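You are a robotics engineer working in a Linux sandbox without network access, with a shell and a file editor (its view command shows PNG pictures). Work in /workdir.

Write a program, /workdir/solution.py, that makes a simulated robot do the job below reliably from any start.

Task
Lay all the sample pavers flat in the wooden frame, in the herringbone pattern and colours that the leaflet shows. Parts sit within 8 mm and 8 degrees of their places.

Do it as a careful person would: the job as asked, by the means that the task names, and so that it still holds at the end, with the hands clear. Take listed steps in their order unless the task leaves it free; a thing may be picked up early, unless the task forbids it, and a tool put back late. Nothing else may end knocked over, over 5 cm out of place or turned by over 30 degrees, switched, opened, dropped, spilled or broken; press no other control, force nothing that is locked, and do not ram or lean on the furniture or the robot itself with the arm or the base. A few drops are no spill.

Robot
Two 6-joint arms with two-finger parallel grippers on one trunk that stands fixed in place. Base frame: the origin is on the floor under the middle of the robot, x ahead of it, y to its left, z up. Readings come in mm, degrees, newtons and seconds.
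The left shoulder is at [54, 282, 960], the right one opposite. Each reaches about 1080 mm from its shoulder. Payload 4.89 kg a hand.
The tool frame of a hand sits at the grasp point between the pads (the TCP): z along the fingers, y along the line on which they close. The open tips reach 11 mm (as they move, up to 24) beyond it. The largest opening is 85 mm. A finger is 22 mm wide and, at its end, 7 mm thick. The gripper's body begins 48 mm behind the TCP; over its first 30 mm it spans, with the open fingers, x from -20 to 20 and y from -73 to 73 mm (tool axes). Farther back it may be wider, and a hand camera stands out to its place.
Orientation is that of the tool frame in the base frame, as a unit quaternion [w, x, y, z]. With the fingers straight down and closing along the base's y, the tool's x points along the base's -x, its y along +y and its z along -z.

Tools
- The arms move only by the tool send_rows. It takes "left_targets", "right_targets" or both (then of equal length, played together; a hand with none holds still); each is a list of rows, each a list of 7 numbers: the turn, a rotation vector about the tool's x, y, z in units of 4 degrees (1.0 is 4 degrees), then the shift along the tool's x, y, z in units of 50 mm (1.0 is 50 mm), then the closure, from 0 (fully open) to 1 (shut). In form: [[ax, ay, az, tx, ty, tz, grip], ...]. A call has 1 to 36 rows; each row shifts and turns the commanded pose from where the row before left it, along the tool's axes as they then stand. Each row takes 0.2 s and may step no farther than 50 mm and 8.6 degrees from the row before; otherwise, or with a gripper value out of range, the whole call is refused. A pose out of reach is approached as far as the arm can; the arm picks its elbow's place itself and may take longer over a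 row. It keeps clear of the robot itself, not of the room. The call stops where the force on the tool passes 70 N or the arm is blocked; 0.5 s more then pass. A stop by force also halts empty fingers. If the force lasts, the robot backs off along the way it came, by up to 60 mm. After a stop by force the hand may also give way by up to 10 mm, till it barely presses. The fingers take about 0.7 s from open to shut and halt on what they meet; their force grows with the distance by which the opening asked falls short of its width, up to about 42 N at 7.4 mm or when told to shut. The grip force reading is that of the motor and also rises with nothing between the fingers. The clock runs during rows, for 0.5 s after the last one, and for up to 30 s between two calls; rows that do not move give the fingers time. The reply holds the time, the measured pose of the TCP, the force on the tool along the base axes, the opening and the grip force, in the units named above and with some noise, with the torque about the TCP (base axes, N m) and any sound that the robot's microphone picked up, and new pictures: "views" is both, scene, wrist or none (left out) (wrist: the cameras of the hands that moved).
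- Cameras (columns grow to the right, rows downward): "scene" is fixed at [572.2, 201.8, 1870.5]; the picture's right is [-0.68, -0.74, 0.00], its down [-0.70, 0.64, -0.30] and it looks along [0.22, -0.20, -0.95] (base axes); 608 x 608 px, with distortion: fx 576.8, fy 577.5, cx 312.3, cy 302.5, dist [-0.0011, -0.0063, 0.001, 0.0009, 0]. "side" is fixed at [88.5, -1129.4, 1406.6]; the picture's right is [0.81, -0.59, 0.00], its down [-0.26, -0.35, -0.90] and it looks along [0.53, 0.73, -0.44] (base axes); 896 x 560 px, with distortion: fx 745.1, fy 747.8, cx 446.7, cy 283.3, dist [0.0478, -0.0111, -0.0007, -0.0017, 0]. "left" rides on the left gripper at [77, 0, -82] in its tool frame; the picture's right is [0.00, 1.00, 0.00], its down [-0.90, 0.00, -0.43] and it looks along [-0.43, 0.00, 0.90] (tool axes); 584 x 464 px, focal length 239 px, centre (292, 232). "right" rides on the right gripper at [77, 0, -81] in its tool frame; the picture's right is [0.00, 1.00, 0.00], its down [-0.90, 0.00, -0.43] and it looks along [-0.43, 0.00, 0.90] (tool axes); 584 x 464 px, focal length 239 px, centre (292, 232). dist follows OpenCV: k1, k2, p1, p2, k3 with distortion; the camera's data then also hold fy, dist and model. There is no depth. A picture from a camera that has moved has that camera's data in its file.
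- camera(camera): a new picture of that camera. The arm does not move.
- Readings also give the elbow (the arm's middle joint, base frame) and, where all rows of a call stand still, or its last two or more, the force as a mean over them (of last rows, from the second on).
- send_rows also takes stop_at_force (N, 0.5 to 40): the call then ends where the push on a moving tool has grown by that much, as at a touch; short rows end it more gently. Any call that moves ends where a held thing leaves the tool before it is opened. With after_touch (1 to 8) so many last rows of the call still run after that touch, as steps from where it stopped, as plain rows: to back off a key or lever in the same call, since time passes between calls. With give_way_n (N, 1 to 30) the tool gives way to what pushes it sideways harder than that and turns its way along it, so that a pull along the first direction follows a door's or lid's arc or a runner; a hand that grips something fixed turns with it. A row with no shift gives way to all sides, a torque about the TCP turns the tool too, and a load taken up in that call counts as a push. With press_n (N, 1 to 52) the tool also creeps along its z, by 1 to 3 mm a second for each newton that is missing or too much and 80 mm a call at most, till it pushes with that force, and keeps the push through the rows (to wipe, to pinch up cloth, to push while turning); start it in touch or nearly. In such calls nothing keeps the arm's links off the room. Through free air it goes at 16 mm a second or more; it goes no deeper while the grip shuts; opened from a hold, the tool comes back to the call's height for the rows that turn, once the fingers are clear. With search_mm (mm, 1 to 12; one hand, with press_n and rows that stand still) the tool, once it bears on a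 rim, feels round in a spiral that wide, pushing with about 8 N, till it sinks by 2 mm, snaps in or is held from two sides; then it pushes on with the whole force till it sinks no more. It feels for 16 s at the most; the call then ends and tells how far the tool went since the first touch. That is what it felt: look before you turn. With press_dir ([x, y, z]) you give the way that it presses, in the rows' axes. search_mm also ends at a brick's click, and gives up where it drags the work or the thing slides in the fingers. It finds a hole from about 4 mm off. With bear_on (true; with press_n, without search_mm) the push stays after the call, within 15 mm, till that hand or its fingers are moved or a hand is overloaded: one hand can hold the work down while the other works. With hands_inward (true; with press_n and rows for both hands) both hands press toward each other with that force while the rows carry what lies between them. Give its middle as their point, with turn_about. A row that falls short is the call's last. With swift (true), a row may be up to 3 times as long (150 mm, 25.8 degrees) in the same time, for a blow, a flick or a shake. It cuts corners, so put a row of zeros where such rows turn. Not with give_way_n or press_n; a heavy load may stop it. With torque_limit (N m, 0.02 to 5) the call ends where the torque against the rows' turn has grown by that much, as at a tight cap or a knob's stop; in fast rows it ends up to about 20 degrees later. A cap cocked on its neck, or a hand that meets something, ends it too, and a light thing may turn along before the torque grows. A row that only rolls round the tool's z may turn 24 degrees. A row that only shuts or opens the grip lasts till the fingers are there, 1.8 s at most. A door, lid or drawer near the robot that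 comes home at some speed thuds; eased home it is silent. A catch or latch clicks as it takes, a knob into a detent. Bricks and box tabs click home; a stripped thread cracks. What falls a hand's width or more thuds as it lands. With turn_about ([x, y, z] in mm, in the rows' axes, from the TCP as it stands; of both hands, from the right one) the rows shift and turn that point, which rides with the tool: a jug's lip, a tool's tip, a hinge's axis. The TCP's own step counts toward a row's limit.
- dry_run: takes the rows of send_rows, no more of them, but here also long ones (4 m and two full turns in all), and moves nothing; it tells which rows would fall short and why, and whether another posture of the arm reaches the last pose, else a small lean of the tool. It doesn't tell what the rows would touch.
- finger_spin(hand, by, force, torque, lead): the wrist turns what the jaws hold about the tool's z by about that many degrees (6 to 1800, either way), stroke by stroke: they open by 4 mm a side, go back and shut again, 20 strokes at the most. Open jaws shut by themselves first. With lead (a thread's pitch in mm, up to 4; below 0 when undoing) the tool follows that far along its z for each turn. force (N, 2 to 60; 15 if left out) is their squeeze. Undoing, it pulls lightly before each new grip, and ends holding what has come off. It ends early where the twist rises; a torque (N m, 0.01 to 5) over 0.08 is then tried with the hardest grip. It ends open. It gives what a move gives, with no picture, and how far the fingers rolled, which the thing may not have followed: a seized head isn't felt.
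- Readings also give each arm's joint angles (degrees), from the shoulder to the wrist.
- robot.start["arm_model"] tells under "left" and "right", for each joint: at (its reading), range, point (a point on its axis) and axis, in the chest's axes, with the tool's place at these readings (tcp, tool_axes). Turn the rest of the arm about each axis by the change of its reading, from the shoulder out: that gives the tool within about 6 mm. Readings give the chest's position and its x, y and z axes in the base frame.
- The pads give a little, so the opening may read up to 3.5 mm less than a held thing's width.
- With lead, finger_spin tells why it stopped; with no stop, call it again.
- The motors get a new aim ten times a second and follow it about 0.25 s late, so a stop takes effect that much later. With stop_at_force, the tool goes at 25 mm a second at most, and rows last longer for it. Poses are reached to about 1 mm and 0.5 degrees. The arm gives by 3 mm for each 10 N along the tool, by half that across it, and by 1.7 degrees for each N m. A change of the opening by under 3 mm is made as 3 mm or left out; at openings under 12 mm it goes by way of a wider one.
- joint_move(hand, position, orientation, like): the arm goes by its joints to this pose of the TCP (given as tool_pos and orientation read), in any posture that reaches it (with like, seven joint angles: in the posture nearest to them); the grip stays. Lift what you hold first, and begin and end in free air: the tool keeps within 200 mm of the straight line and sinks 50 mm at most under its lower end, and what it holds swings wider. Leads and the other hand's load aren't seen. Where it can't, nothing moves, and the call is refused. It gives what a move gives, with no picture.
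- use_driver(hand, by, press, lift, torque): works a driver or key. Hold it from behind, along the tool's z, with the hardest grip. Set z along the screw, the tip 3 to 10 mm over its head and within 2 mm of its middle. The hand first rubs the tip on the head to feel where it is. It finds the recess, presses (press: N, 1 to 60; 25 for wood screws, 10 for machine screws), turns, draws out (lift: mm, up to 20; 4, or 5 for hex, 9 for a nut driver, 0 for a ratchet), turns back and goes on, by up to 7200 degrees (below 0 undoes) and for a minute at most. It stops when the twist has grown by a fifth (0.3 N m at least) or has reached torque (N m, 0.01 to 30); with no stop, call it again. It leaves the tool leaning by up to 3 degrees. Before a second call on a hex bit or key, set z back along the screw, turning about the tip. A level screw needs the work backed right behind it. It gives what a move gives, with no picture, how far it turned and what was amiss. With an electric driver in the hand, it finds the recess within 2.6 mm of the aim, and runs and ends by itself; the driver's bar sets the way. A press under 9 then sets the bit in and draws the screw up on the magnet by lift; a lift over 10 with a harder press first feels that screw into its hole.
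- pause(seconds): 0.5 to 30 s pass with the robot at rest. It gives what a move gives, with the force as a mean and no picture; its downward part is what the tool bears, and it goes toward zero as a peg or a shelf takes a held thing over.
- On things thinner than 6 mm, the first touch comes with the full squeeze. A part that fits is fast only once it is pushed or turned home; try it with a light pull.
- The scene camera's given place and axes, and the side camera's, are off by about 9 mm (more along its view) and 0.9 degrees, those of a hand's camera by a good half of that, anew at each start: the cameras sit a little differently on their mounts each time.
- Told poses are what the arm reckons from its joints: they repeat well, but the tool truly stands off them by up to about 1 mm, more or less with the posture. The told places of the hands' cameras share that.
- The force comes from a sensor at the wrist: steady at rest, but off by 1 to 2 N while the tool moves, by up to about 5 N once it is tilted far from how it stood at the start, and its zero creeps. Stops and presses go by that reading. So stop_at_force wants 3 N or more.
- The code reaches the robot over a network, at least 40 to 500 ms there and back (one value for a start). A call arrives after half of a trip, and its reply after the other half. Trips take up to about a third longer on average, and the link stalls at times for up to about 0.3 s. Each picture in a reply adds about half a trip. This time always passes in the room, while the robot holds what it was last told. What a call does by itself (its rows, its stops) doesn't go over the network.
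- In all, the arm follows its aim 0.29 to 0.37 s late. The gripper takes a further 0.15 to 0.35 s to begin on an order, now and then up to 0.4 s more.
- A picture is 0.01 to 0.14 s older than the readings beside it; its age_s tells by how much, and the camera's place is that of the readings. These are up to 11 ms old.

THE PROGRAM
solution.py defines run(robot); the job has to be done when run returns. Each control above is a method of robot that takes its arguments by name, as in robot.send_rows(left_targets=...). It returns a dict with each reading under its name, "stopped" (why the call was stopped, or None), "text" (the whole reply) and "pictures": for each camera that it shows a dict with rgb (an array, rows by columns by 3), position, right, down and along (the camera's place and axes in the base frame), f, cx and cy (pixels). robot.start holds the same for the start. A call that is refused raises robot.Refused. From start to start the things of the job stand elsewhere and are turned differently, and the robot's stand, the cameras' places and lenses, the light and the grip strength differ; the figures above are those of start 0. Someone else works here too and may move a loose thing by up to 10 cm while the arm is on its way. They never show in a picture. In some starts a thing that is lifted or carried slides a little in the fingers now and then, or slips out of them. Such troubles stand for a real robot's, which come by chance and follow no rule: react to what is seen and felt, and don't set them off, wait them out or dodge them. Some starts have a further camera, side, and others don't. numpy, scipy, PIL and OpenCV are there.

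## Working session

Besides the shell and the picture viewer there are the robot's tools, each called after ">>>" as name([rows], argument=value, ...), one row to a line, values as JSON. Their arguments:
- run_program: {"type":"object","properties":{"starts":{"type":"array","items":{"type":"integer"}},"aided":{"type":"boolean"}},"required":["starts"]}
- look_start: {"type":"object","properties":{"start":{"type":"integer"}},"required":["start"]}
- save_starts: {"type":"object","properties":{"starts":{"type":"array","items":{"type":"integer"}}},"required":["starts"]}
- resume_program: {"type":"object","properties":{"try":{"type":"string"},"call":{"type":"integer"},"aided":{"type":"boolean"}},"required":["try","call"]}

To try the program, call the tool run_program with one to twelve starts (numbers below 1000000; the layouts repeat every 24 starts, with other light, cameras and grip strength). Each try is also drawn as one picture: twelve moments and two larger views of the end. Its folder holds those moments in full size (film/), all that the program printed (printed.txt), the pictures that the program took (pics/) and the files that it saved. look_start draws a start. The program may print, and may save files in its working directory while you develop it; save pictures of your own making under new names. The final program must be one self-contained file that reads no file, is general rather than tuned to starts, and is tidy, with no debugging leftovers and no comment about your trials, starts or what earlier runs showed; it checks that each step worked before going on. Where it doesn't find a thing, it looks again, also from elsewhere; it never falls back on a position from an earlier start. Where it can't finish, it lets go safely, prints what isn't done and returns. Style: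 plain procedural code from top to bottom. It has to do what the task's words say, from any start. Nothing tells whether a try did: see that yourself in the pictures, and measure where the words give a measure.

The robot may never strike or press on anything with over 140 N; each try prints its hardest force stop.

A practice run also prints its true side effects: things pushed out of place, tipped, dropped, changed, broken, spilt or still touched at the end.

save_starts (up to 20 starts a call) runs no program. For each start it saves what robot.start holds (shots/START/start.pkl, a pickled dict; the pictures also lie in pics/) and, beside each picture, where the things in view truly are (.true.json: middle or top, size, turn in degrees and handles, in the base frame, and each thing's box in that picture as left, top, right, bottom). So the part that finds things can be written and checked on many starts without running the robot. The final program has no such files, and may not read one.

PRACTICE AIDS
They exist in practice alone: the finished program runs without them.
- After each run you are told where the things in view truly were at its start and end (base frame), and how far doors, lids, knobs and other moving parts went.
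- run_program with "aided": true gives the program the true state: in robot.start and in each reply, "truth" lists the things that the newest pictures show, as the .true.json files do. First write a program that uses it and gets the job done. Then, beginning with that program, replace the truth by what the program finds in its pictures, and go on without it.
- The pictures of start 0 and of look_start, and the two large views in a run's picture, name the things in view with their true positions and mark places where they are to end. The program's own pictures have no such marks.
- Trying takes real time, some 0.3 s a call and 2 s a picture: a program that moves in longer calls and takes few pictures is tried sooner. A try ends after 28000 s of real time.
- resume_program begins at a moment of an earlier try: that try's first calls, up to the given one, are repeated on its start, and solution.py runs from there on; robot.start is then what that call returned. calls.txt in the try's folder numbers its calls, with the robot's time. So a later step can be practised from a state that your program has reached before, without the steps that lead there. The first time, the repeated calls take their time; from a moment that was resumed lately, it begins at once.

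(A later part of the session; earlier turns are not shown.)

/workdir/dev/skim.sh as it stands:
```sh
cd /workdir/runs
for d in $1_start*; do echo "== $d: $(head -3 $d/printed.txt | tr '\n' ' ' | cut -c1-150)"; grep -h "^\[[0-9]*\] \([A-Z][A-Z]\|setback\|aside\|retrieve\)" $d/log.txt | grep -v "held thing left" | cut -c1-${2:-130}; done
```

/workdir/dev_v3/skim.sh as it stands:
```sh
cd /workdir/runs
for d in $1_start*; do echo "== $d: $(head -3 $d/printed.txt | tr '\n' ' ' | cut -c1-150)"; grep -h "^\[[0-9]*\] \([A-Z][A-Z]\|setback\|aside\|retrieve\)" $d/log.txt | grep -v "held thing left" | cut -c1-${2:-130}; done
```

```bash
cd /workdir; ls; ls dev; cat dev/build.sh; wc -l dev/p*.py; sh dev/skim.sh 016 170 | head -150
```

```text
__pycache__
dev
dev_v1
dev_v2
dev_v3
pics
runs
shots
solution.py
start0
v
base0.py
build.sh
col.py
dbg.py
ed.py
ev_grey.sh
fitframe.py
lg.py
mont.py
p1_head.py
p2_see.py
p3_fit.py
p4_hand.py
p5_world.py
p6_act.py
skim.sh
t_allheld.py
t_ba.py
t_ba2.py
t_col2.py
t_fetch.py
t_frame.py
t_grip.py
t_hand.py
t_held.py
t_held2.py
t_lab.py
t_laid.py
t_laid2.py
t_laidall.py
t_laidsum.py
t_leaf.py
t_leaf2.py
t_loc.py
t_locall.py
t_locfalse.py
t_new.py
t_over.py
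t_sand.py
t_sand2.py
t_slide.py
x_drop.py
x_off.py
x_probe.py
cd /workdir; cat dev/p[1-9]_*.py dev/dbg.py $1 > solution.py; python3 -m py_compile solution.py
  174 dev/p1_head.py
  118 dev/p2_see.py
  221 dev/p3_fit.py
  154 dev/p4_hand.py
  568 dev/p5_world.py
  594 dev/p6_act.py
 1829 total
== 016_start100: All pavers are laid. real 823 cpu 50 robot 1079 
[39] OFFSET 0 [0.14, -1.95, 0.0] -0.77
[73] SLID 0.79 0.94 90 [0.01, 0.07, -0.29, 0.25]
[73] OFFSET 2 [0.92, 2.17, 0.0] 1.04
[75] CATCH 21.6 4 [-0.57, -0.28] [-0.9, 0.9, 0.7] 40.0
[119] OFFSET 4 [2.1, 0.73, 0.0] 1.84
[135] OFFSET 5 [0.3, 0.11, 0.0] -1.7
[145] CROOKED 5 [2.7, -2.09, -2.46]
[161] OFFSET 6 [3.6, -0.53, 0.0] 2.68
[171] CROOKED 6 [4.74, 0.07, 2.91]
[187] DROP red 4 12
[187] setback a paver slipped out of the fingers
[195] retrieve red ('left', [40.75, 20.0, 12.0], [-0.0, 22.0], 0.0, 22.07)
[201] aside red [40.75, 20.0, 12.0] True [786.1, 86.5, 771.9] 0.15
[217] CATCH 20.32 0 [0.96, -0.59] [-0.1, 0.0, -1.1] 40.0
[282] OFFSET 11 [0.58, -0.98, 0.0] -1.73
[284] CATCH 21.74 12 [-0.3, 0.29] [0.7, 1.9, 1.1] 40.0
[316] CROOKED 12 [4.33, -0.48, -0.08]
[322] CROOKED 12 [3.01, -0.09, -0.66]
[336] aside grey [20.0, 20.0, 12.0] True [713.3, 206.5, 773.7] 0.31
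[345] SHORT False [-1.61, -0.19, -2.5] [0.3, 0.2, 0.1]
[351] OFFSET 13 [3.13, 0.25, 0.0] -1.0
[353] CATCH 13.4 4 [1.21, 0.32] [0.0, 0.2, -1.1] 40.0
[363] CROOKED 13 [5.39, -0.89, -0.51]
[378] OFFSET 14 [0.8, -2.01, 0.0] 2.35
[380] CATCH 14.35 5 [0.15, 1.06] [0.2, 2.3, 0.3] 40.0
[390] CROOKED 14 [1.01, -3.42, 1.49]
[405] OFFSET 15 [0.15, -1.92, 0.0] -1.74
[407] CATCH 19.64 0 [0.12, -1.01] [0.4, 0.0, -1.6] 40.0
[413] CROOKED 15 [0.12, -1.97, -2.02]
[463] MISS right [1.68, -0.72, 4.04, 0.49, 0.29, 0.34] [931.8, -171.2, 815.0] (96.37, 5.63, 9.41) 1 {}
[472] DROP grey 7 13
[472] setback a paver slipped out of the fingers
[480] retrieve grey ('right', [20.0, 20.0, 12.0], [-0.0, 22.0], 0.0, 0.21)
[487] OFFSET 18 [3.11, -2.18, 0.0] -2.82
[489] CATCH 22.62 11 [0.05, 1.02] [0.9, 2.6, 0.8] 40.0
[491] CATCH 22.42 11 [-0.05, 1.32] [1.3, 2.4, 1.7] 40.0
[492] setback a paver did not go into its place
[494] OFFSET 18 [3.01, 0.89, 0.0] 1.37
[496] CATCH 22.77 12 [0.31, -0.01] [0.3, 0.8, 0.3] 40.0
[498] CATCH 21.67 12 [-0.39, 1.09] [1.6, 2.8, 0.8] 40.0
[500] CATCH 21.87 12 [-0.19, 0.69] [0.7, 2.4, 1.3] 40.0
[501] setback a paver did not go into its place
[501] aside grey [20.0, 20.0, 12.0] True [738.6, -394.0, 774.0] 0.88
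[511] CROOKED 15 [-0.04, -1.67, -0.8]
[517] CROOKED 12 [2.98, -0.6, -1.29]
[530] SLID 0.81 1.0 58 [0.56, -0.11, -0.87, -2.28]
[532] OFFSET 18 [1.12, 0.94, 0.0] 0.56
== 016_start113: All pavers are laid. real 818 cpu 58 robot 1093 
[39] OFFSET 0 [2.52, 0.41, 0.0] -1.65
[49] CROOKED 0 [5.73, 0.21, -2.57]
[55] CROOKED 0 [3.26, 0.44, -2.45]
[89] CATCH 20.25 5 [1.13, 0.71] [0.3, -0.1, -0.8] 40.0
[121] UNSURE red [649.3, 207.3, 751.4] None
[146] DROP grey 13 19
[146] setback a paver slipped out of the fingers
[154] retrieve grey ('left', [20.0, 20.0, 12.0], [-0.0, 22.0], 0.0, 1.06)
[215] DROP red 22 27
[215] setback a paver slipped out of the fingers
[223] retrieve red ('right', [40.75, 20.0, 12.0], [-15.0, 22.0], 0.0, 27.6)
[265] OFFSET 10 [4.28, -1.48, 0.0] -0.0
[267] CATCH 21.5 0 [-0.35, 0.59] [-0.1, -0.9, -1.0] 40.0
[273] CROOKED 10 [-1.46, -4.98, -0.06]
[289] DROP beige 13 22
[289] setback a paver slipped out of the fingers
[297] retrieve beige ('right', [40.75, 20.0, 12.0], [-15.0, 22.0], 0.0, 0.0)
[304] DROP beige 2 8
[304] setback a paver slipped out of the fingers
[312] retrieve beige ('right', [40.75, 20.0, 12.0], [-0.0, 22.0], 0.0, 0.44)
[361] CATCH 20.92 5 [1.25, -0.83] [0.9, -1.1, -0.3] 40.0
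[371] CROOKED 13 [1.54, -2.79, -1.9]
[412] OFFSET 15 [2.65, 1.44, 0.0] 0.15
[418] CROOKED 15 [4.8, 0.99, 0.6]
[425] CROOKED 15 [3.77, 1.0, 0.23]
[465] OFFSET 17 [3.68, 1.29, 0.0] 0.11
[467] CATCH 19.38 5 [-0.34, -0.41] [0.2, -0.1, -1.8] 40.0
[469] CATCH 16.18 5 [-0.34, -0.31] [0.2, -0.2, 1.0] 40.0
[471] CATCH 16.38 5 [0.36, 0.29] [1.0, 0.6, 0.7] 40.0
[472] setback a paver did not go into its place
[476] CATCH 20.27 6 [0.16, -0.43] [1.0, -1.1, 0.0] 40.0
[493] MISS right [5.1, 0.63, -0.1, -0.11, 0.03, 0.27] [380.0, -620.0, 999.9] (438.3, -52.8, 22.8) 22 {}
[513] MISS right [-0.41, -0.92, 4.2, -0.58, 0.04, 0.02] [380.0, -620.0, 999.9] (438.3, -52.8, 22.8) 13 {}
== 016_start114: All pavers are laid. real 807 cpu 70 robot 1050 
[4] MISS right [0.04, -0.64, 4.2, 0.43, 0.19, 0.32] [799.2, -44.0, 940.0] (64.98, 17.66, 1.3) 18 {}
[33] UNSURE grey [889.6, 189.5, 752.3] None
[61] OFFSET 1 [2.77, -1.81, 0.0] 1.94
[67] CROOKED 1 [-1.17, -4.05, 1.94]
[73] CROOKED 1 [-0.78, -2.48, 1.75]
[110] CATCH 19.36 5 [0.37, 0.01] [0.0, 0.0, -1.8] 39.9
[199] DROP red 7 15
[199] setback a paver slipped out of the fingers
[207] retrieve red ('right', [40.75, 20.0, 12.0], [-15.0, 22.0], 0.0, 20.13)
[214] DROP red 4 11
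[214] setback a paver slipped out of the fingers
[222] retrieve red ('right', [40.75, 20.0, 12.0], [-15.0, 22.0], 0.0, 26.66)
[229] OFFSET 8 [1.98, -0.02, 0.0] 0.11
[263] DROP beige 13 18
[263] setback a paver slipped out of the fingers
[271] retrieve beige ('left', [40.75, 20.0, 12.0], [-15.0, 29.0], 0.0, 44.23)
[274] SHORT True [0.77, 2.28, 2.39] [-0.7, -0.8, 2.3]
[278] MISS left [0.83, 3.95, 5.02, -0.74, -0.05, 0.11] [767.6, -59.6, 834.9] (169.82, -13.86, 27.05) 1 {}
[278] setback the fingers missed a paver
[287] retrieve beige ('right', [40.75, 12.0, 20.0], [-0.0, 35.36], 0.0, 0.21)
[293] aside beige [40.75, 12.0, 20.0] True [785.4, -261.9, 786.7] 45.0
[296] MISS right [0.02, -5.51, 1.56, 0.51, -0.06, 0.15] [784.8, -261.7, 785.5] (126.96, 14.73, -20.45) 1 {}
[297] MISS right [0.76, 5.15, -1.94, -0.36, -0.04, -0.11] [785.0, -245.3, 809.3] (117.57, 15.98, -22.38) 1 {}
[316] DROP beige 7 18
[316] setback a paver slipped out of the fingers
[346] MISS right [0.19, -0.78, 4.7, 0.05, 0.12, 0.0] [780.1, -281.3, 812.7] (189.43, 0.27, 3.16) 1 {}
[374] OFFSET 12 [1.97, 0.24, 0.0] 0.07
[384] CROOKED 12 [3.02, 0.27, 0.42]
[435] MISS left [1.7, 0.92, 4.54, 0.12, 0.03, -0.01] [956.2, 204.4, 815.5] (62.75, -3.96, -9.71) 1 {}
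[444] OFFSET 15 [4.82, 0.83, 0.0] 1.67
[450] CROOKED 15 [6.51, 0.94, 1.67]
[457] CROOKED 15 [2.61, 0.81, 1.36]
[472] DROP red 11 20
[472] setback a paver slipped out of the fingers
[480] retrieve red ('right', [40.75, 20.0, 12.0], [-0.0, 22.0], 0.0, 0.42)
[487] OFFSET 16 [0.07, 0.83, 0.0] -2.89
[489] CATCH 24.12 13 [-0.02, 0.83] [-0.9, -0.4, -0.3] 39.9
[491] CATCH 21.72 13 [0.08, -0.77] [-1.7, 0.3, 0.0] 39.9
== 016_start96: All pavers are laid. real 727 cpu 44 robot 985 
[39] OFFSET 0 [0.65, 0.75, 0.0] -2.8
[58] OFFSET 1 [1.11, -2.11, 0.0] -1.64
[73] OFFSET 2 [3.22, 1.7, 0.0] 2.43
[75] CATCH 22.89 6 [0.53, -0.41] [-0.6, 0.2, 0.3] 39.9
[95] OFFSET 3 [4.61, -0.95, 0.0] -0.44
[105] CROOKED 3 [5.02, -0.42, -0.39]
[111] CROOKED 3 [3.41, -0.1, -0.53]
[140] setback the fingers missed a paver
[247] OFFSET 10 [2.36, -0.1, 0.0] -1.5
[283] OFFSET 12 [4.51, -0.5, 0.0] 2.5
[295] CROOKED 12 [7.31, 0.43, 2.33]
[302] CROOKED 12 [3.28, 1.26, 2.24]
[317] SLID 0.83 1.0 58 [0.09, -0.07, -0.46, -2.56]
[336] DROP grey 4 16
[336] setback a paver slipped out of the fingers
[381] CATCH 20.47 0 [0.36, -0.13] [-0.8, -0.3, -1.2] 39.9
[388] MISS left [0.39, 0.74, 4.05, 0.39, -0.13, -0.13] [380.0, 620.0, 1000.0] (438.34, 52.8, -22.8) 19 {}
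[400] CATCH 20.95 14 [-0.91, -0.34] [0.1, 0.0, -0.7] 39.9
[419] OFFSET 17 [0.06, 0.38, 0.0] 0.05
[447] CATCH 19.85 13 [0.03, -0.45] [0.1, -0.2, -0.5] 39.9
```

```bash
cd /workdir; cat dev/p1_head.py dev/p2_see.py
```

```text
"""Lay the sample pavers in the wooden frame, in the herringbone pattern of the leaflet.

Lengths are in mm and angles in degrees. A pose is a 4 x 4 matrix in the base frame.
"""
import functools
import itertools
from collections import Counter
from types import SimpleNamespace as Record

import cv2
import numpy as np
from scipy.optimize import least_squares, linear_sum_assignment
from scipy.spatial import ConvexHull
from scipy.spatial.transform import Rotation

# ---------------------------------------------------------------- the kit

HALF_SIZE = {"red": np.array([40.75, 20.0, 12.0]),
             "beige": np.array([40.75, 20.0, 12.0]),
             "grey": np.array([20.0, 20.0, 12.0])}
THICK = 24.0            # of a paver
PITCH = 41.5            # of the pattern's grid
ROUNDING = 2.7          # radius of the edges of pavers and rails
EDGE_SHADE = 0.25       # pixels by which such an edge's shading makes a thing look smaller

# The frame's own axes start in the middle of the sand bed, with x to the right
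# and y away from whoever stands at the label.
FRAME_INNER = np.array([166.75, 83.75])
FRAME_OUTER = np.array([186.75, 103.75])
RAIL_TOP = 16.5         # over the bed
BED_HEIGHT = 10.0       # over the table

# The leaflet's steps, a line each: colour, then column and row of the paver's middle on the 8 x 4 grid,
# counted from the far left. Red lies along the frame, beige across it.
PATTERN = [("grey", 0, 0), ("beige", 1, 0.5), ("beige", 0, 1.5),
           ("red", 0.5, 3), ("red", 1.5, 2), ("grey", 2, 0),
           ("grey", 2, 3), ("red", 2.5, 1), ("red", 3.5, 0),
           ("beige", 5, 0.5), ("beige", 4, 1.5), ("beige", 3, 2.5),
           ("red", 4.5, 3), ("grey", 6, 0), ("grey", 7, 0),
           ("red", 5.5, 2), ("red", 6.5, 1), ("beige", 7, 2.5), ("grey", 6, 3)]

# Colours as log(R / G) and log(B / G), each less that of the table top.
HUES = {"table": (0.0, 0.0), "red": (0.88, -0.07), "beige": (0.27, -0.15),
        "grey": (0.14, 0.14), "wood": (0.44, -0.42), "blue": (-0.07, 0.58)}
LABEL = {name: index for index, name in enumerate([*HUES, "white", "sand", "hidden"])}

# The stretch in front of the robot where the search for the kit begins.
WORK_LOW, WORK_HIGH, WORK_HEIGHT = np.array([450.0, -850.0]), np.array([1300.0, 850.0]), 740.0
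PARKED_AHEAD = 380.0    # of a hand that is out of the way


class Setback(Exception):
    """A step went wrong; the job goes on from what is known now."""


class Stuck(Exception):
    """The job cannot be carried on."""


# ---------------------------------------------------------------- geometry

CORNERS = np.array(list(itertools.product((-1.0, 1.0), repeat=3)))


def make_pose(place, yaw=0.0):
    pose = np.eye(4)
    cos, sin = np.cos(np.radians(yaw)), np.sin(np.radians(yaw))
    pose[:2, :2] = [[cos, -sin], [sin, cos]]
    pose[:3, 3] = place
    return pose


def twist(six):
    """The pose for a shift (first three numbers) and a rotation vector (last three)."""
    pose = np.eye(4)
    pose[:3, :3] = cv2.Rodrigues(np.radians(np.asarray(six[3:], float)))[0]
    pose[:3, 3] = six[:3]
    return pose


def untwist(pose):
    return np.array([*pose[:3, 3], *Rotation.from_matrix(pose[:3, :3]).as_rotvec(degrees=True)])


def inverse(pose):
    return np.linalg.inv(pose)


def apply(pose, points):
    return np.asarray(points) @ pose[:3, :3].T + pose[:3, 3]


def shifted(pose, by):
    return make_pose(by) @ pose


def yaw_of(pose):
    return np.degrees(np.arctan2(pose[1, 0], pose[0, 0]))


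def tilt_of(pose):
    """The angle between a pose's z axis and the upright."""
    return np.degrees(np.arccos(min(1.0, abs(pose[2, 2]))))


def wrap(angle, period=360.0):
    return (angle + period / 2) % period - period / 2


def unit(vectors):
    return vectors / np.maximum(np.linalg.norm(vectors, axis=-1, keepdims=True), 1e-9)


def grid(*axes):
    return np.stack(np.meshgrid(*axes, indexing="ij"), -1).reshape(-1, len(axes))


def make_box(pose, half, colour=None):
    return Record(pose=pose, half=np.asarray(half, float), colour=colour)


def make_paver(colour, pose):
    return make_box(pose, HALF_SIZE[colour], colour)


def corners_of(box):
    return apply(box.pose, CORNERS * box.half)


def distance_to(box, points):
    """Signed distance of points from a box."""
    beyond = np.abs(apply(inverse(box.pose), points)) - box.half
    return np.linalg.norm(np.maximum(beyond, 0), axis=-1) + np.minimum(beyond.max(-1), 0)


def entry_into(box, eye, points):
    """Where the ray from the eye through each point enters a box: 1 at the point, infinite if it misses."""
    into = inverse(box.pose)
    origin = apply(into, eye)
    rays = apply(into, points) - origin + 1e-9
    near, far = np.sort([(-box.half - origin) / rays, (box.half - origin) / rays], axis=0)
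    return np.where((near.max(1) < far.min(1)) & (far.min(1) > 0), near.max(1), np.inf)


def restated(box):
    """The same box with its axes named in each of the 24 ways."""
    turns = [twist([0, 0, 0, *turn]).round() for turn in Rotation.create_group("O").as_rotvec(degrees=True)]
    return [make_box(box.pose @ turn, box.half @ np.abs(turn[:3, :3]), box.colour) for turn in turns]


def turns_of(box):
    """The turns about its z axis that leave a box looking the same."""
    return [make_pose([0, 0, 0], turn) for turn in range(0, 360, 90 if box.half[0] == box.half[1] else 180)]


def rails_of(frame):
    """The frame's two long and two short rails."""
    middle, half = (FRAME_OUTER + FRAME_INNER) / 2, (FRAME_OUTER - FRAME_INNER) / 2
    level, height = (RAIL_TOP - BED_HEIGHT) / 2, (RAIL_TOP + BED_HEIGHT) / 2
    return ([make_box(frame @ make_pose([0, side * middle[1], level]), [FRAME_OUTER[0], half[1], height], "wood")
             for side in (-1, 1)]
            + [make_box(frame @ make_pose([side * middle[0], 0, level]), [half[0], FRAME_INNER[1], height], "wood")
               for side in (-1, 1)])


def bed_of(frame):
    return make_box(frame @ make_pose([0, 0, -BED_HEIGHT]), [*(FRAME_INNER + 1), BED_HEIGHT], "sand")


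def slot_pose(slot):
    """Where a paver of the pattern belongs, in the frame's axes."""
    colour, column, row = PATTERN[slot]
    return make_pose([(column - 3.5) * PITCH, (1.5 - row) * PITCH, THICK / 2], 90 if colour == "beige" else 0)


# ---------------------------------------------------------------- pictures

def project(view, points):
    """Pixels and depths of points."""
    local = (np.asarray(points) - view.pose[:3, 3]) @ view.pose[:3, :3]
    return local[..., :2] / np.maximum(local[..., 2:], 1.0) * view.focal + view.centre, local[..., 2]


def back_project(view, pixels, height):
    """Where the rays through pixels meet a level plane."""
    flat = (np.asarray(pixels, float) - view.centre) / view.focal
    rays = np.concatenate([flat, np.ones_like(flat[..., :1])], -1) @ view.pose[:3, :3].T
    return view.pose[:3, 3] + rays * (height - view.pose[2, 3]) / np.minimum(rays[..., 2:], -0.02)


def pixel_values(view, image, points, outside):
    pixels, depth = project(view, points)
    column, row = np.rint(np.clip(pixels, -1, 1e4)).astype(int).T
    inside = (depth.T > 1) & (column >= 0) & (row >= 0) & (column < image.shape[1]) & (row < image.shape[0])
    values = image[row * inside, column * inside]
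    values[~inside] = outside
    return values.T


def labels_at(view, points):
    return pixel_values(view, view.labels, points, LABEL["hidden"])


def outline_mask(view, points, grow=0):
    """The pixels inside the convex outline of points."""
    mask = np.zeros(view.rgb.shape[:2], np.uint8)
    pixels, depth = project(view, points)
    if (depth > 1).sum() >= 3:
        hull = cv2.convexHull(np.rint(np.clip(pixels[depth > 1], -2e4, 2e4) * 8).astype(np.int32))
        cv2.fillConvexPoly(mask, hull, 1, shift=3)
        if grow:
            cv2.polylines(mask, [hull], True, 1, 2 * grow + 1, shift=3)
    return mask > 0


def expected_labels(view, boxes, height):
    """The labels that a view would have with nothing but the boxes on a table at that height."""
    labels = np.full(view.labels.shape, LABEL["table"], np.uint8)
    nearest = np.full(labels.shape, np.inf)
    for box in boxes:
        mask, entry = outline_mask(view, corners_of(box)), np.full(labels.shape, np.inf)
        entry[mask] = entry_into(box, view.pose[:3, 3], back_project(view, np.argwhere(mask)[:, ::-1], height))
        labels[entry < nearest] = LABEL[box.colour]
        nearest = np.minimum(nearest, entry)
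    return labels


def disc(size):
    return cv2.getStructuringElement(cv2.MORPH_ELLIPSE, (int(size) | 1,) * 2)


def reshaped(mask, operation, size):
    return cv2.morphologyEx(np.uint8(mask), operation, disc(size)) > 0


def beige_on_sand(view, sand):
    """Where a view shows beige pavers in front of the sand. They have its colour, but are smooth and a little warmer."""
    light = np.log(view.rgb.sum(2) + 6)
    speckle = np.abs(cv2.GaussianBlur(light, (0, 0), 1.2) - cv2.GaussianBlur(light, (0, 0), 2.5))
    speckle = cv2.morphologyEx(speckle, cv2.MORPH_CLOSE, disc(9))
    table = speckle[view.labels == LABEL["table"]]
    smooth = speckle < 0.007 + (np.median(table) if len(table) else 0.005)
    smooth = reshaped(reshaped(smooth, cv2.MORPH_OPEN, 7), cv2.MORPH_DILATE, 9)
    blurred = cv2.GaussianBlur(view.rgb, (0, 0), 1.5) + 2
    warmth = np.log(blurred[..., 0] / blurred[..., 2])
    bare = warmth[sand & ~smooth & (view.labels == LABEL["beige"])]
    warmth -= np.percentile(bare, 40) if len(bare) else 0
    alike = np.isin(view.labels, [LABEL["beige"], LABEL["wood"]])
    return reshaped(reshaped(sand & alike & (warmth > np.where(smooth, 0.02, 0.1)), cv2.MORPH_CLOSE, 5), cv2.MORPH_OPEN, 7)


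def hues_of(rgb):
    rgb = rgb + 2.0
    return np.log(rgb[..., [0, 2]] / rgb[..., [1]])


def table_colour(view, frame):
    """The commonest colour on the work area round the frame."""
    spots = grid(np.arange(600.0, 1100, 5), np.arange(-600.0, 600, 5), [WORK_HEIGHT])
    if frame is not None:
        spots = spots[distance_to(make_box(frame, [*FRAME_OUTER, 500]), spots) > 20]
    colours = pixel_values(view, cv2.blur(view.rgb, (5, 5)), spots, 0).T
    colours = colours[colours[:, 1] > 0.36 * np.percentile(colours[:, 1], 95) + 10]
    hues = hues_of(colours)
    trials = hues[::max(1, len(hues) // 200)]
    near = np.linalg.norm(hues - trials[:, None], axis=2) < 0.05
    peak = hues[near[near.sum(1).argmax()]].mean(0)
    return np.median(colours[np.linalg.norm(hues - peak, axis=1) < 0.08], axis=0)


def raw_view(picture):
    """A picture as a pinhole camera would have taken it."""
    focal = np.array([picture["f"], picture.get("fy", picture["f"])], float)
    centre = np.array([picture["cx"], picture["cy"]], float) - 0.5
    rgb = np.asarray(picture["rgb"])[..., :3].astype(np.float32)
    if picture.get("dist") is not None:
        matrix = np.array([[focal[0], 0, centre[0]], [0, focal[1], centre[1]], [0, 0, 1]])
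        rgb = cv2.undistort(rgb, matrix, np.asarray(picture["dist"], float))
    pose = make_pose(picture["position"])
    pose[:3, :3] = Rotation.from_matrix(np.array([picture[axis] for axis in ("right", "down", "along")]).T).as_matrix()
    return Record(rgb=rgb, focal=focal, centre=centre, told=pose, pose=pose)


def label_view(view, table):
    """Name each pixel's colour, and prepare the channels in which edges are measured."""
    smooth = cv2.GaussianBlur(view.rgb, (0, 0), 1.0)
    hues = hues_of(smooth) - hues_of(table)
    view.labels = np.argmin([np.sum((hues - np.float32(hue)) ** 2, axis=2) for hue in HUES.values()], axis=0).astype(np.uint8)
    view.labels[(view.labels == LABEL["grey"]) & (smooth[..., 1] > 1.1 * table[1])] = LABEL["white"]
    view.labels[smooth.max(2) == 0] = LABEL["hidden"]
    red, green, blue = np.moveaxis(cv2.GaussianBlur(view.rgb, (0, 0), 0.7) / table, 2, 0)
    view.channels = np.dstack([red - green, blue - green, 0.3 * green]).astype(np.float32)
```

```bash
cd /workdir; cat dev/p3_fit.py dev/p4_hand.py
```

```text
# ---------------------------------------------------------------- fitting shapes to pictures

def solve(residuals, spread, scale, start=None, steps=4):
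    """Robust least squares. The unknowns are expected within their spread; those with none stay at 0."""
    spread = np.asarray(spread, float)
    free = np.flatnonzero(spread)
    values = np.zeros(len(spread)) if start is None else start.copy()
    for _ in range(steps):
        errors = residuals(values)
        slopes = np.array([residuals(values + 0.01 * row) - errors for row in np.eye(len(spread))[free]]).T / 0.01
        weighted = slopes.T / (scale ** 2 + errors ** 2)
        prior = 1 / spread[free] ** 2
        values[free] -= np.linalg.solve(weighted @ slopes + np.diag(prior), weighted @ errors + prior * values[free])
    return values


def edge_samples(half, counts):
    """Points along a box's twelve edges, and the normals of the two faces that meet at each."""
    points, firsts, seconds = [], [], []
    for along in range(3):
        run = np.outer((np.arange(counts[along]) + 0.5) / counts[along] * 2 - 1, np.eye(3)[along])
        for signs in itertools.product((-1, 1), repeat=2):
            first, second = np.eye(3)[[(along + 1) % 3, (along + 2) % 3]] * np.array(signs)[:, None]
            points.append((run + first + second) * half)
            firsts.append(np.broadcast_to(first, run.shape))
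            seconds.append(np.broadcast_to(second, run.shape))
    return np.vstack(points), np.vstack(firsts), np.vstack(seconds)


def visible_edges(view, box, others, creases):
    """Points on the outline of a rounded box, if asked also on the edges inside it.

    Returns them with their directions along the edge and out of the box, and which are inside the outline."""
    eye = apply(inverse(box.pose), view.pose[:3, 3])
    spacing = max(2.5, 4 * np.linalg.norm(eye) / view.focal[0])
    core = np.maximum(box.half - ROUNDING, 0.1)
    points, first, second = edge_samples(core, np.ceil(2 * core / spacing).astype(int))
    along, sight = np.cross(first, second), eye - points
    faces = (np.sum(sight * first, 1) > 0).astype(int) + (np.sum(sight * second, 1) > 0)
    outward = unit(np.cross(along, sight))
    outward *= np.sign(np.sum(outward * (first + second), 1))[:, None]
    outward[faces == 2] = unit(first + second)[faces == 2]
    grain = np.abs(project(view, apply(box.pose, points))[1])[:, None] / view.focal[0]
    points = apply(box.pose, points + (ROUNDING - EDGE_SHADE * grain) * outward)
    along, outward = along @ box.pose[:3, :3].T, outward @ box.pose[:3, :3].T
    keep = ((faces == 1) | (faces == 2) & creases) & (labels_at(view, points) != LABEL["hidden"])
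    within = points - 1.5 * grain * outward
    for other in others:
        keep[keep] = entry_into(other, view.pose[:3, 3], within[keep]) >= 1
    return points[keep], along[keep], outward[keep], faces[keep] == 2


def trace(view, box, others, reach, creases=False):
    """Find in the picture, within reach pixels, the edges that a box should show."""
    points, along, outward, inner = visible_edges(view, box, others, creases)
    seen = Record(view=view, points=apply(inverse(box.pose), points), inner=inner,
                  pixels=np.zeros((0, 2)), normals=np.zeros((0, 2)), found=np.zeros(0, bool))
    if len(points) == 0:
        return seen
    pixels = project(view, points)[0]
    tangents = unit(project(view, points + along)[0] - pixels)
    seen.normals = tangents[:, ::-1] * [1, -1]
    seen.normals[np.sum((project(view, points + outward)[0] - pixels) * seen.normals, 1) < 0] *= -1
    offsets = np.arange(-np.ceil(reach) - 1, np.ceil(reach) + 1.1, 0.5)
    lines = pixels[:, None] + seen.normals[:, None] * offsets[:, None]
    profiles = sum(cv2.remap(view.channels, np.float32(lines + tangents[:, None] * aside), None, cv2.INTER_LINEAR,
                             borderMode=cv2.BORDER_REPLICATE) for aside in (-2, -1, 0, 1, 2)) / 5
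    if box.colour == "grey":        # only brightness tells it from a dark joint, but shadows on the table would mislead
        profiles[inner | (labels_at(view, points + 5 * outward) != LABEL["table"]), :, 2] *= 3
    contrast = np.linalg.norm(profiles[:, 2:] - profiles[:, :-2], axis=2)
    before, middle, after = contrast[:, :-2], contrast[:, 1:-1], contrast[:, 2:]
    peaks = np.where((middle >= before) & (middle > after), middle, 0)
    inside, outside = (cv2.remap(view.labels, np.float32(lines[:, 2:-2] + seen.normals[:, None] * aside), None,
                                 cv2.INTER_NEAREST) == LABEL[box.colour] for aside in (-2.5, 2.5))
    likely = np.exp(-(offsets[2:-2] / reach) ** 2) * np.where(inside, 1, 0.2) * np.where(outside & ~inner[:, None], 0.5, 1)
    best = np.arange(len(points)), np.argmax(np.minimum(peaks, 0.25) * likely, axis=1)
    fine = 0.25 * (before[best] - after[best]) / np.minimum(before[best] - 2 * middle[best] + after[best], -1e-9)
    seen.found = peaks[best] > 0.02
    seen.pixels = pixels + seen.normals * np.where(seen.found, offsets[2:-2][best[1]] + fine, 0)[:, None]
    return seen


def edge_errors(seen, pose):
    """How many pixels the traced edges lie off those of the box at a pose."""
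    errors = np.sum((project(seen.view, apply(pose, seen.points))[0] - seen.pixels) * seen.normals, 1)
    return errors * seen.found * np.where(seen.inner, 0.5, 1.0)


def fit(views, origin, boxes, others, spread, reaches, creases=False):
    """Move a rigid group of boxes onto its edges in the views; spread is in the axes of the origin.

    Returns the origin's new pose, the share of the edges that agree, and how many points were tried."""
    mounts = [inverse(origin) @ box.pose for box in boxes]
    values = np.zeros(6)
    for reach in reaches:
        moved = [make_box(origin @ twist(values) @ mount, box.half, box.colour) for box, mount in zip(boxes, mounts)]
        traces = [(trace(view, box, others + [part for part in moved if part is not box], reach, creases), mount)
                  for view in views for box, mount in zip(moved, mounts)]
        traces = [(seen, mount) for seen, mount in traces if len(seen.points)]
        if not traces:
            return Record(pose=origin, share=0.0, count=0)

        def residuals(trial):
            pose = origin @ twist(trial)
            return np.concatenate([edge_errors(seen, pose @ mount) for seen, mount in traces])

        values = solve(residuals, spread, 0.2 * reach, values, steps=3)
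    agreeing = np.concatenate([seen.found for seen, _ in traces]) & (np.abs(residuals(values)) < 0.8)
    return Record(pose=origin @ twist(values), share=agreeing.mean(), count=len(agreeing))


def fit_box(views, box, pose, others, spread, reaches, creases=False):
    return fit(views, pose, [make_box(pose, box.half, box.colour)], others, spread, reaches, creases)


def match(view, patch, half, poses, margin):
    """For each pose of a box, from -1 to 1: how well it fills a patch of the picture and ends where that ends."""
    signs, first, second = edge_samples(np.ones(3), np.clip(half // 8, 1, 8).astype(int))
    eyes = np.einsum("nji,nj->ni", poses[:, :3, :3], view.pose[:3, 3] - poses[:, :3, 3])
    on_outline = (eyes @ first.T > np.abs(first) @ half) != (eyes @ second.T > np.abs(second) @ half)

    def values(points):
        return pixel_values(view, patch, points @ poses[:, :3, :3].transpose(0, 2, 1) + poses[:, None, :3, 3], 0.5)

    inside = values(signs * np.maximum(half - margin, 0)).mean(1)
    return inside - np.sum(values(signs * (half + margin)) * on_outline, 1) / np.maximum(on_outline.sum(1), 1)


def climb(poses, rate):
    """From each pose, go by ever smaller random steps to the best one near it. Returns these, the best first.

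    rate gives the worth of poses when the steps have a given size."""
    chance = np.random.default_rng(0)
    for size in np.geomspace(16, 1, 16):
        steps = chance.normal(0, size, (len(poses), 80, 6)) * (chance.random((len(poses), 80, 6)) < 0.5)
        steps[:, 0] = 0
        steps, trials = steps.reshape(-1, 6), np.repeat(poses, 80, axis=0)
        trials[:, :3, :3] = Rotation.from_rotvec(steps[:, 3:], degrees=True).as_matrix() @ trials[:, :3, :3]
        trials[:, :3, 3] += steps[:, :3]
        worth = rate(trials, size).reshape(len(poses), 80)
        poses = trials[np.arange(len(poses)) * 80 + worth.argmax(1)]
    return poses[np.argsort(-worth.max(1))]


def level_poses(places, yaws):
    poses = np.tile(np.array([make_pose([0, 0, 0], yaw) for yaw in yaws]), (len(places), 1, 1))
    poses[:, :3, 3] = np.repeat(places, len(yaws), axis=0)
    return poses


def patches_of(mask, least):
    """The connected patches of a mask that have at least so many pixels, the largest first."""
    count, numbers, stats, _ = cv2.connectedComponentsWithStats(mask.astype(np.uint8), connectivity=4)
    order = sorted(range(1, count), key=lambda number: -stats[number, cv2.CC_STAT_AREA])
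    return [numbers == number for number in order if stats[number, cv2.CC_STAT_AREA] >= least]


def middle_of(patch):
    return np.argwhere(patch).mean(0)[::-1]


# ---------------------------------------------------------------- finding the frame and the leaflet

def fit_frame(views, frame, others, spread, reaches):
    return fit(views, frame, rails_of(frame), others + [bed_of(frame)], spread, reaches)


def find_frame(view, height):
    """The frame's pose from one view, or None; height is where the table top is expected."""
    step = 4.0
    xs, ys = (np.arange(low, high, step) for low, high in zip(WORK_LOW, WORK_HIGH))
    level = height + BED_HEIGHT
    wood = (labels_at(view, grid(xs, ys, [level + RAIL_TOP])) == LABEL["wood"]).reshape(len(xs), len(ys))
    span = np.arange(-60, 61) * step
    best = (0.0,)
    for yaw in range(-180, 0, 3):
        beyond = (np.abs(grid(span, span) @ make_pose([0, 0, 0], yaw)[:2, :2]) - (FRAME_INNER + FRAME_OUTER) / 2).max(1)
        rail, beside = np.abs(beyond) < 9, np.abs(np.abs(beyond) - 25) < 8
        kernel = (rail / rail.sum() - beside / beside.sum()).reshape(len(span), len(span))
        scores = cv2.filter2D(np.float32(wood), -1, np.float32(kernel), borderType=cv2.BORDER_CONSTANT)
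        i, j = np.unravel_index(scores.argmax(), scores.shape)
        best = max(best, (scores[i, j], xs[i], ys[j], yaw))
    if best[0] < 0.25:
        return None
    frame = make_pose([*best[1:3], level], best[3])
    grain = np.linalg.norm(frame[:3, 3] - view.pose[:3, 3]) / view.focal[0]
    found = fit_frame([view], frame, [], [20, 20, 20, 0, 0, 5], np.maximum(np.array([12, 8, 5, 3]) / grain, 2))
    if found.share < 0.4:
        return None
    frame = fit_frame([view], make_pose([*frame[:2, 3], level], yaw_of(found.pose)), [], [20, 20, 0, 0, 0, 2],
                      np.maximum(np.array([12, 8]) / grain, 2)).pose
    label = grid(np.arange(-40.0, 41, 4), [-97, -94, -91], [RAIL_TOP])
    near, far = (labels_at(view, apply(found.pose, label * [side, side, 1])) for side in (1, -1))
    turned = np.mean(near == LABEL["wood"]) > 0.7 and np.mean(far == LABEL["blue"]) > 0.15
    return frame @ make_pose([0, 0, 0], 180 * turned)


def leaflet_boxes(foot):
    """The leaning leaflet and its prop, from the pose of the middle of its lower edge."""
    return [make_box(foot @ twist([0, 0, 3, 0, 30, 0]) @ make_pose([1.5, 0, 148.5]), [1.5, 210, 148.5], "white"),
            make_box(foot @ make_pose([125, 0, 40]), [75, 185, 40], "white")]


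def find_leaflet(view, height):
    """The pose of the middle of the leaflet's lower edge, or None."""
    board = leaflet_boxes(np.eye(4))[0]
    white = cv2.morphologyEx(np.uint8(view.labels == LABEL["white"]), cv2.MORPH_CLOSE, np.ones((3, 3)))
    best_score, best = 0.6, None
    for patch in patches_of(white, 1500)[:6]:
        hull = cv2.convexHull(np.argwhere(patch)[:, ::-1].astype(np.int32))
        filled = cv2.fillConvexPoly(np.zeros(patch.shape, np.float32), hull, 1.0)
        foot = make_pose(back_project(view, middle_of(filled), height + board.pose[2, 3]) - board.pose[:3, 3])
        for step in (20.0, 8.0, 3.0):
            around = np.arange(-3, 4) * step
            feet = level_poses(foot[:3, 3] + grid(around, around, [0]), yaw_of(foot) + around / 2)
            scores = match(view, cv2.GaussianBlur(filled, (0, 0), step / 3), board.half, feet @ board.pose, 10)
            foot = feet[scores.argmax()]
        if scores.max() > best_score:
            best_score, best = scores.max(), foot
    return best

# ---------------------------------------------------------------- the hand and the arm

ARM_LENGTH, ARM_OFFSET, WRIST_LINK, TOOL_LENGTH = 817.0, 134.0, 100.0, 242.0
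WIDE, READY, RELEASE, SHUT = 85.0, 52.0, 47.0, 0.0       # openings of the gripper
GRIP_DEPTH = 12.0       # how far down a paver's sides the fingertips go
FINGERS_DOWN = np.diag([-1.0, 1.0, -1.0, 1.0])


def tip_reach(width):
    """How far the fingertips stand beyond the TCP."""
    return np.interp(width, [0, 20, 40, 50, 60, 70, 85], [23.7, 23.7, 22.0, 20.5, 18.5, 16.0, 11.0])


def gripper_parts(width):
    """The corners of convex pieces that cover the gripper, in the tool's axes."""
    tip, inner = tip_reach(width), width / 2
    parts = [np.vstack([grid([-21, 21], [-36, 36], [-50, -85]), grid([-38, 38], [-20, 20], [-66, -85])])]
    for side in (-1, 1):
        parts += [grid([-11, 11], [side * inner, side * (inner + 7.5)], [tip, tip - 40]),
                  np.vstack([grid([-8, 8], [side * inner, side * (inner + 11)], [tip - 9]),
                             grid([-14, 14], [side * (inner - 1), side * (inner + 22)], [tip - 48])]),
                  np.vstack([grid([-20, 20], [side * (inner + 1), side * (inner + 15)], [tip - 44]),
                             grid([-14, 14], [side * (inner + 34)], [tip - 54]),
                             grid([-20, 20], [side * 8, side * 68], [-85])])]
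    return parts


@functools.lru_cache
def hand_points(width):
    """Points all over the hand with its camera, closest together on the pads, in the tool's axes."""
    tip, inner = tip_reach(width), width / 2
    pads = grid(np.linspace(-11, 11, 9), [-inner - 7.5, -inner, inner, inner + 7.5], [tip, tip - 7, tip - 16])
    camera = grid([40, 60, 85, 110], [-25, 0, 25], [-66, -95, -125])
    body = grid([-60, -30, 0, 30], [-45, 0, 45], [-90, -130, -170])
    return np.vstack([pads, camera, body, *gripper_parts(width)])


def tool_pose(place, yaw, lean=(0.0, 0.0)):
    """Fingers down and the camera behind, as seen along yaw; then tipped by the level rotation vector lean."""
    return twist([*place, *lean, 0]) @ make_pose([0, 0, 0], yaw) @ FINGERS_DOWN


def aimed_pose(arm, place, roll, lean):
    """A tool pose at a place, rolled by so much from the arm's heading, with the fingers leaning away from the shoulder."""
    heading = np.arctan2(*(place - arm.base)[1::-1])
    return tool_pose(place, np.degrees(heading) + 8 * arm.side + roll, lean * np.array([np.sin(heading), -np.cos(heading)]))


def posture(arm, pose):
    """For a tool pose: the length that the arm has to spare, its heading, and the angle of its last joint."""
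    fingers = pose[:3, 2]
    wrist = pose[:3, 3] - TOOL_LENGTH * fingers - arm.base
    heading = np.arctan2(wrist[1], wrist[0]) + arm.side * np.arcsin(min(1, ARM_OFFSET / np.hypot(*wrist[:2])))
    across = np.array([-np.sin(heading), np.cos(heading), 0])
    outward = unit(np.cross(fingers, across))
    links = wrist - WRIST_LINK * outward
    spare = ARM_LENGTH - np.linalg.norm(links - (links @ across) * across)
    return spare, np.degrees(heading), np.degrees(np.arctan2(-pose[:3, 1] @ outward, -pose[:3, 0] @ outward))


def reachable(arm, pose, spare=4.0):
    left_over, _, roll = posture(arm, pose)
    return left_over >= spare and abs(roll) <= 168


def within_reach(arm, pose):
    """A tool pose, drawn toward the shoulder if the arm is too short for it."""
    for _ in range(40):
        if posture(arm, pose)[0] < 2:
            pose = shifted(pose, unit((arm.base - pose[:3, 3]) * [1, 1, 0]) * 3)
    return pose


def coordinates(arm, pose):
    """Place, yaw and lean of a tool pose, with the yaw inside the last joint's range."""
    axis = np.cross([0, 0, -1], pose[:3, 2])
    lean = unit(axis) * np.degrees(np.arctan2(np.linalg.norm(axis), -pose[2, 2]))
    _, heading, roll = posture(arm, pose)
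    yaw = yaw_of(twist([0, 0, 0, *-lean]) @ pose @ FINGERS_DOWN)
    return np.array([*pose[:3, 3], heading + roll + wrap(yaw - heading - roll), *lean[:2]])


def path_through(arm, poses, stride):
    """The poses on straight lines from the arm's aim through the given ones, a row of send_rows apart."""
    marks = [coordinates(arm, pose) for pose in (arm.aim, *poses)]
    path = []
    for start, end in zip(marks, marks[1:]):
        change = end - start
        count = max(np.linalg.norm(change[:3]) / stride, (abs(change[3]) + np.linalg.norm(change[4:])) / 8, 1)
        path += [tool_pose(mark[:3], mark[3], mark[4:]) for mark in np.linspace(start, end, int(np.ceil(count)) + 1)[1:]]
    return path


def take_readings(job, reply):
    for arm in job.arms:
        if arm.name + "_tool_pos" in reply:
            w, x, y, z = reply[arm.name + "_orientation"]
            told = make_pose(reply[arm.name + "_tool_pos"])
            told[:3, :3] = Rotation.from_quat([x, y, z, w]).as_matrix()
            arm.pose = shifted(told, arm.offset)
            arm.width = reply[arm.name + "_gripper_width"]
            arm.force = np.array(reply[arm.name + "_contact_force"])


def mark_lost(job, colour, place):
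    """Put a paver on the list of those to look for, with the place to begin at."""
    job.lost.append(Record(colour=colour, place=np.array([*place[:2], job.level + THICK])))


def holding(arm, paver):
    return abs(arm.width - 2 * paver.half[1]) < 5


def move(job, arm, poses, opening=None, stride=48.0, rest=0, **options):
    """Move a hand through poses, then rest for some rows. Returns why it ended short, or None.

    Rows count from the pose last commanded. That is kept as the arm's aim, and drawn toward the readings."""
    if opening is not None:
        arm.opening = opening
    closure = float(1 - arm.opening / WIDE)
    path = path_through(arm, poses, stride)
    path += [path[-1] if path else arm.aim] * rest
    for first in range(0, len(path), 36):
        part = path[first:first + 36]
        steps = [untwist(inverse(start) @ end) for start, end in zip([arm.aim] + part, part)]
        rows = [[*np.round(step[3:] / 4, 6).tolist(), *np.round(step[:3] / 50, 6).tolist(), closure] for step in steps]
        reply = job.robot.send_rows(**{arm.name + "_targets": rows}, **options)
        take_readings(job, reply)
        miss = untwist(inverse(part[-1]) @ arm.pose)
        stopped = reply["stopped"] or ("the hand fell short of its aim" if np.abs(miss).max() > 4 else None)
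        if stopped and not reply["stopped"]: report('MISS', arm.name, miss, part[-1][:3, 3], posture(arm, part[-1]), len(part), options)
        arm.readings = 1 if stopped else arm.readings + 1
        arm.aim = arm.pose if stopped else part[-1] @ twist(miss * max(0.15, 1 / arm.readings))
        if arm.held is not None and (not holding(arm, arm.held) or "left the tool" in (stopped or "")):
            mark_lost(job, arm.held.colour, arm.pose[:3, 3])
            arm.held = None
            raise Setback("a paver slipped out of the fingers")
        if stopped:
            return stopped
    return None


def set_opening(job, arm, opening):
    move(job, arm, [], opening, rest=1)


def lift(job, arm, height, rest=0):
    move(job, arm, [within_reach(arm, shifted(arm.aim, [0, 0, height]))], rest=rest)


def feel_down(job, arm, pose, force=5.0, stride=3.0):
    """Go slowly to a pose. Returns whether something was touched on the way."""
    return move(job, arm, [pose], stride=stride, stop_at_force=force) is not None
```

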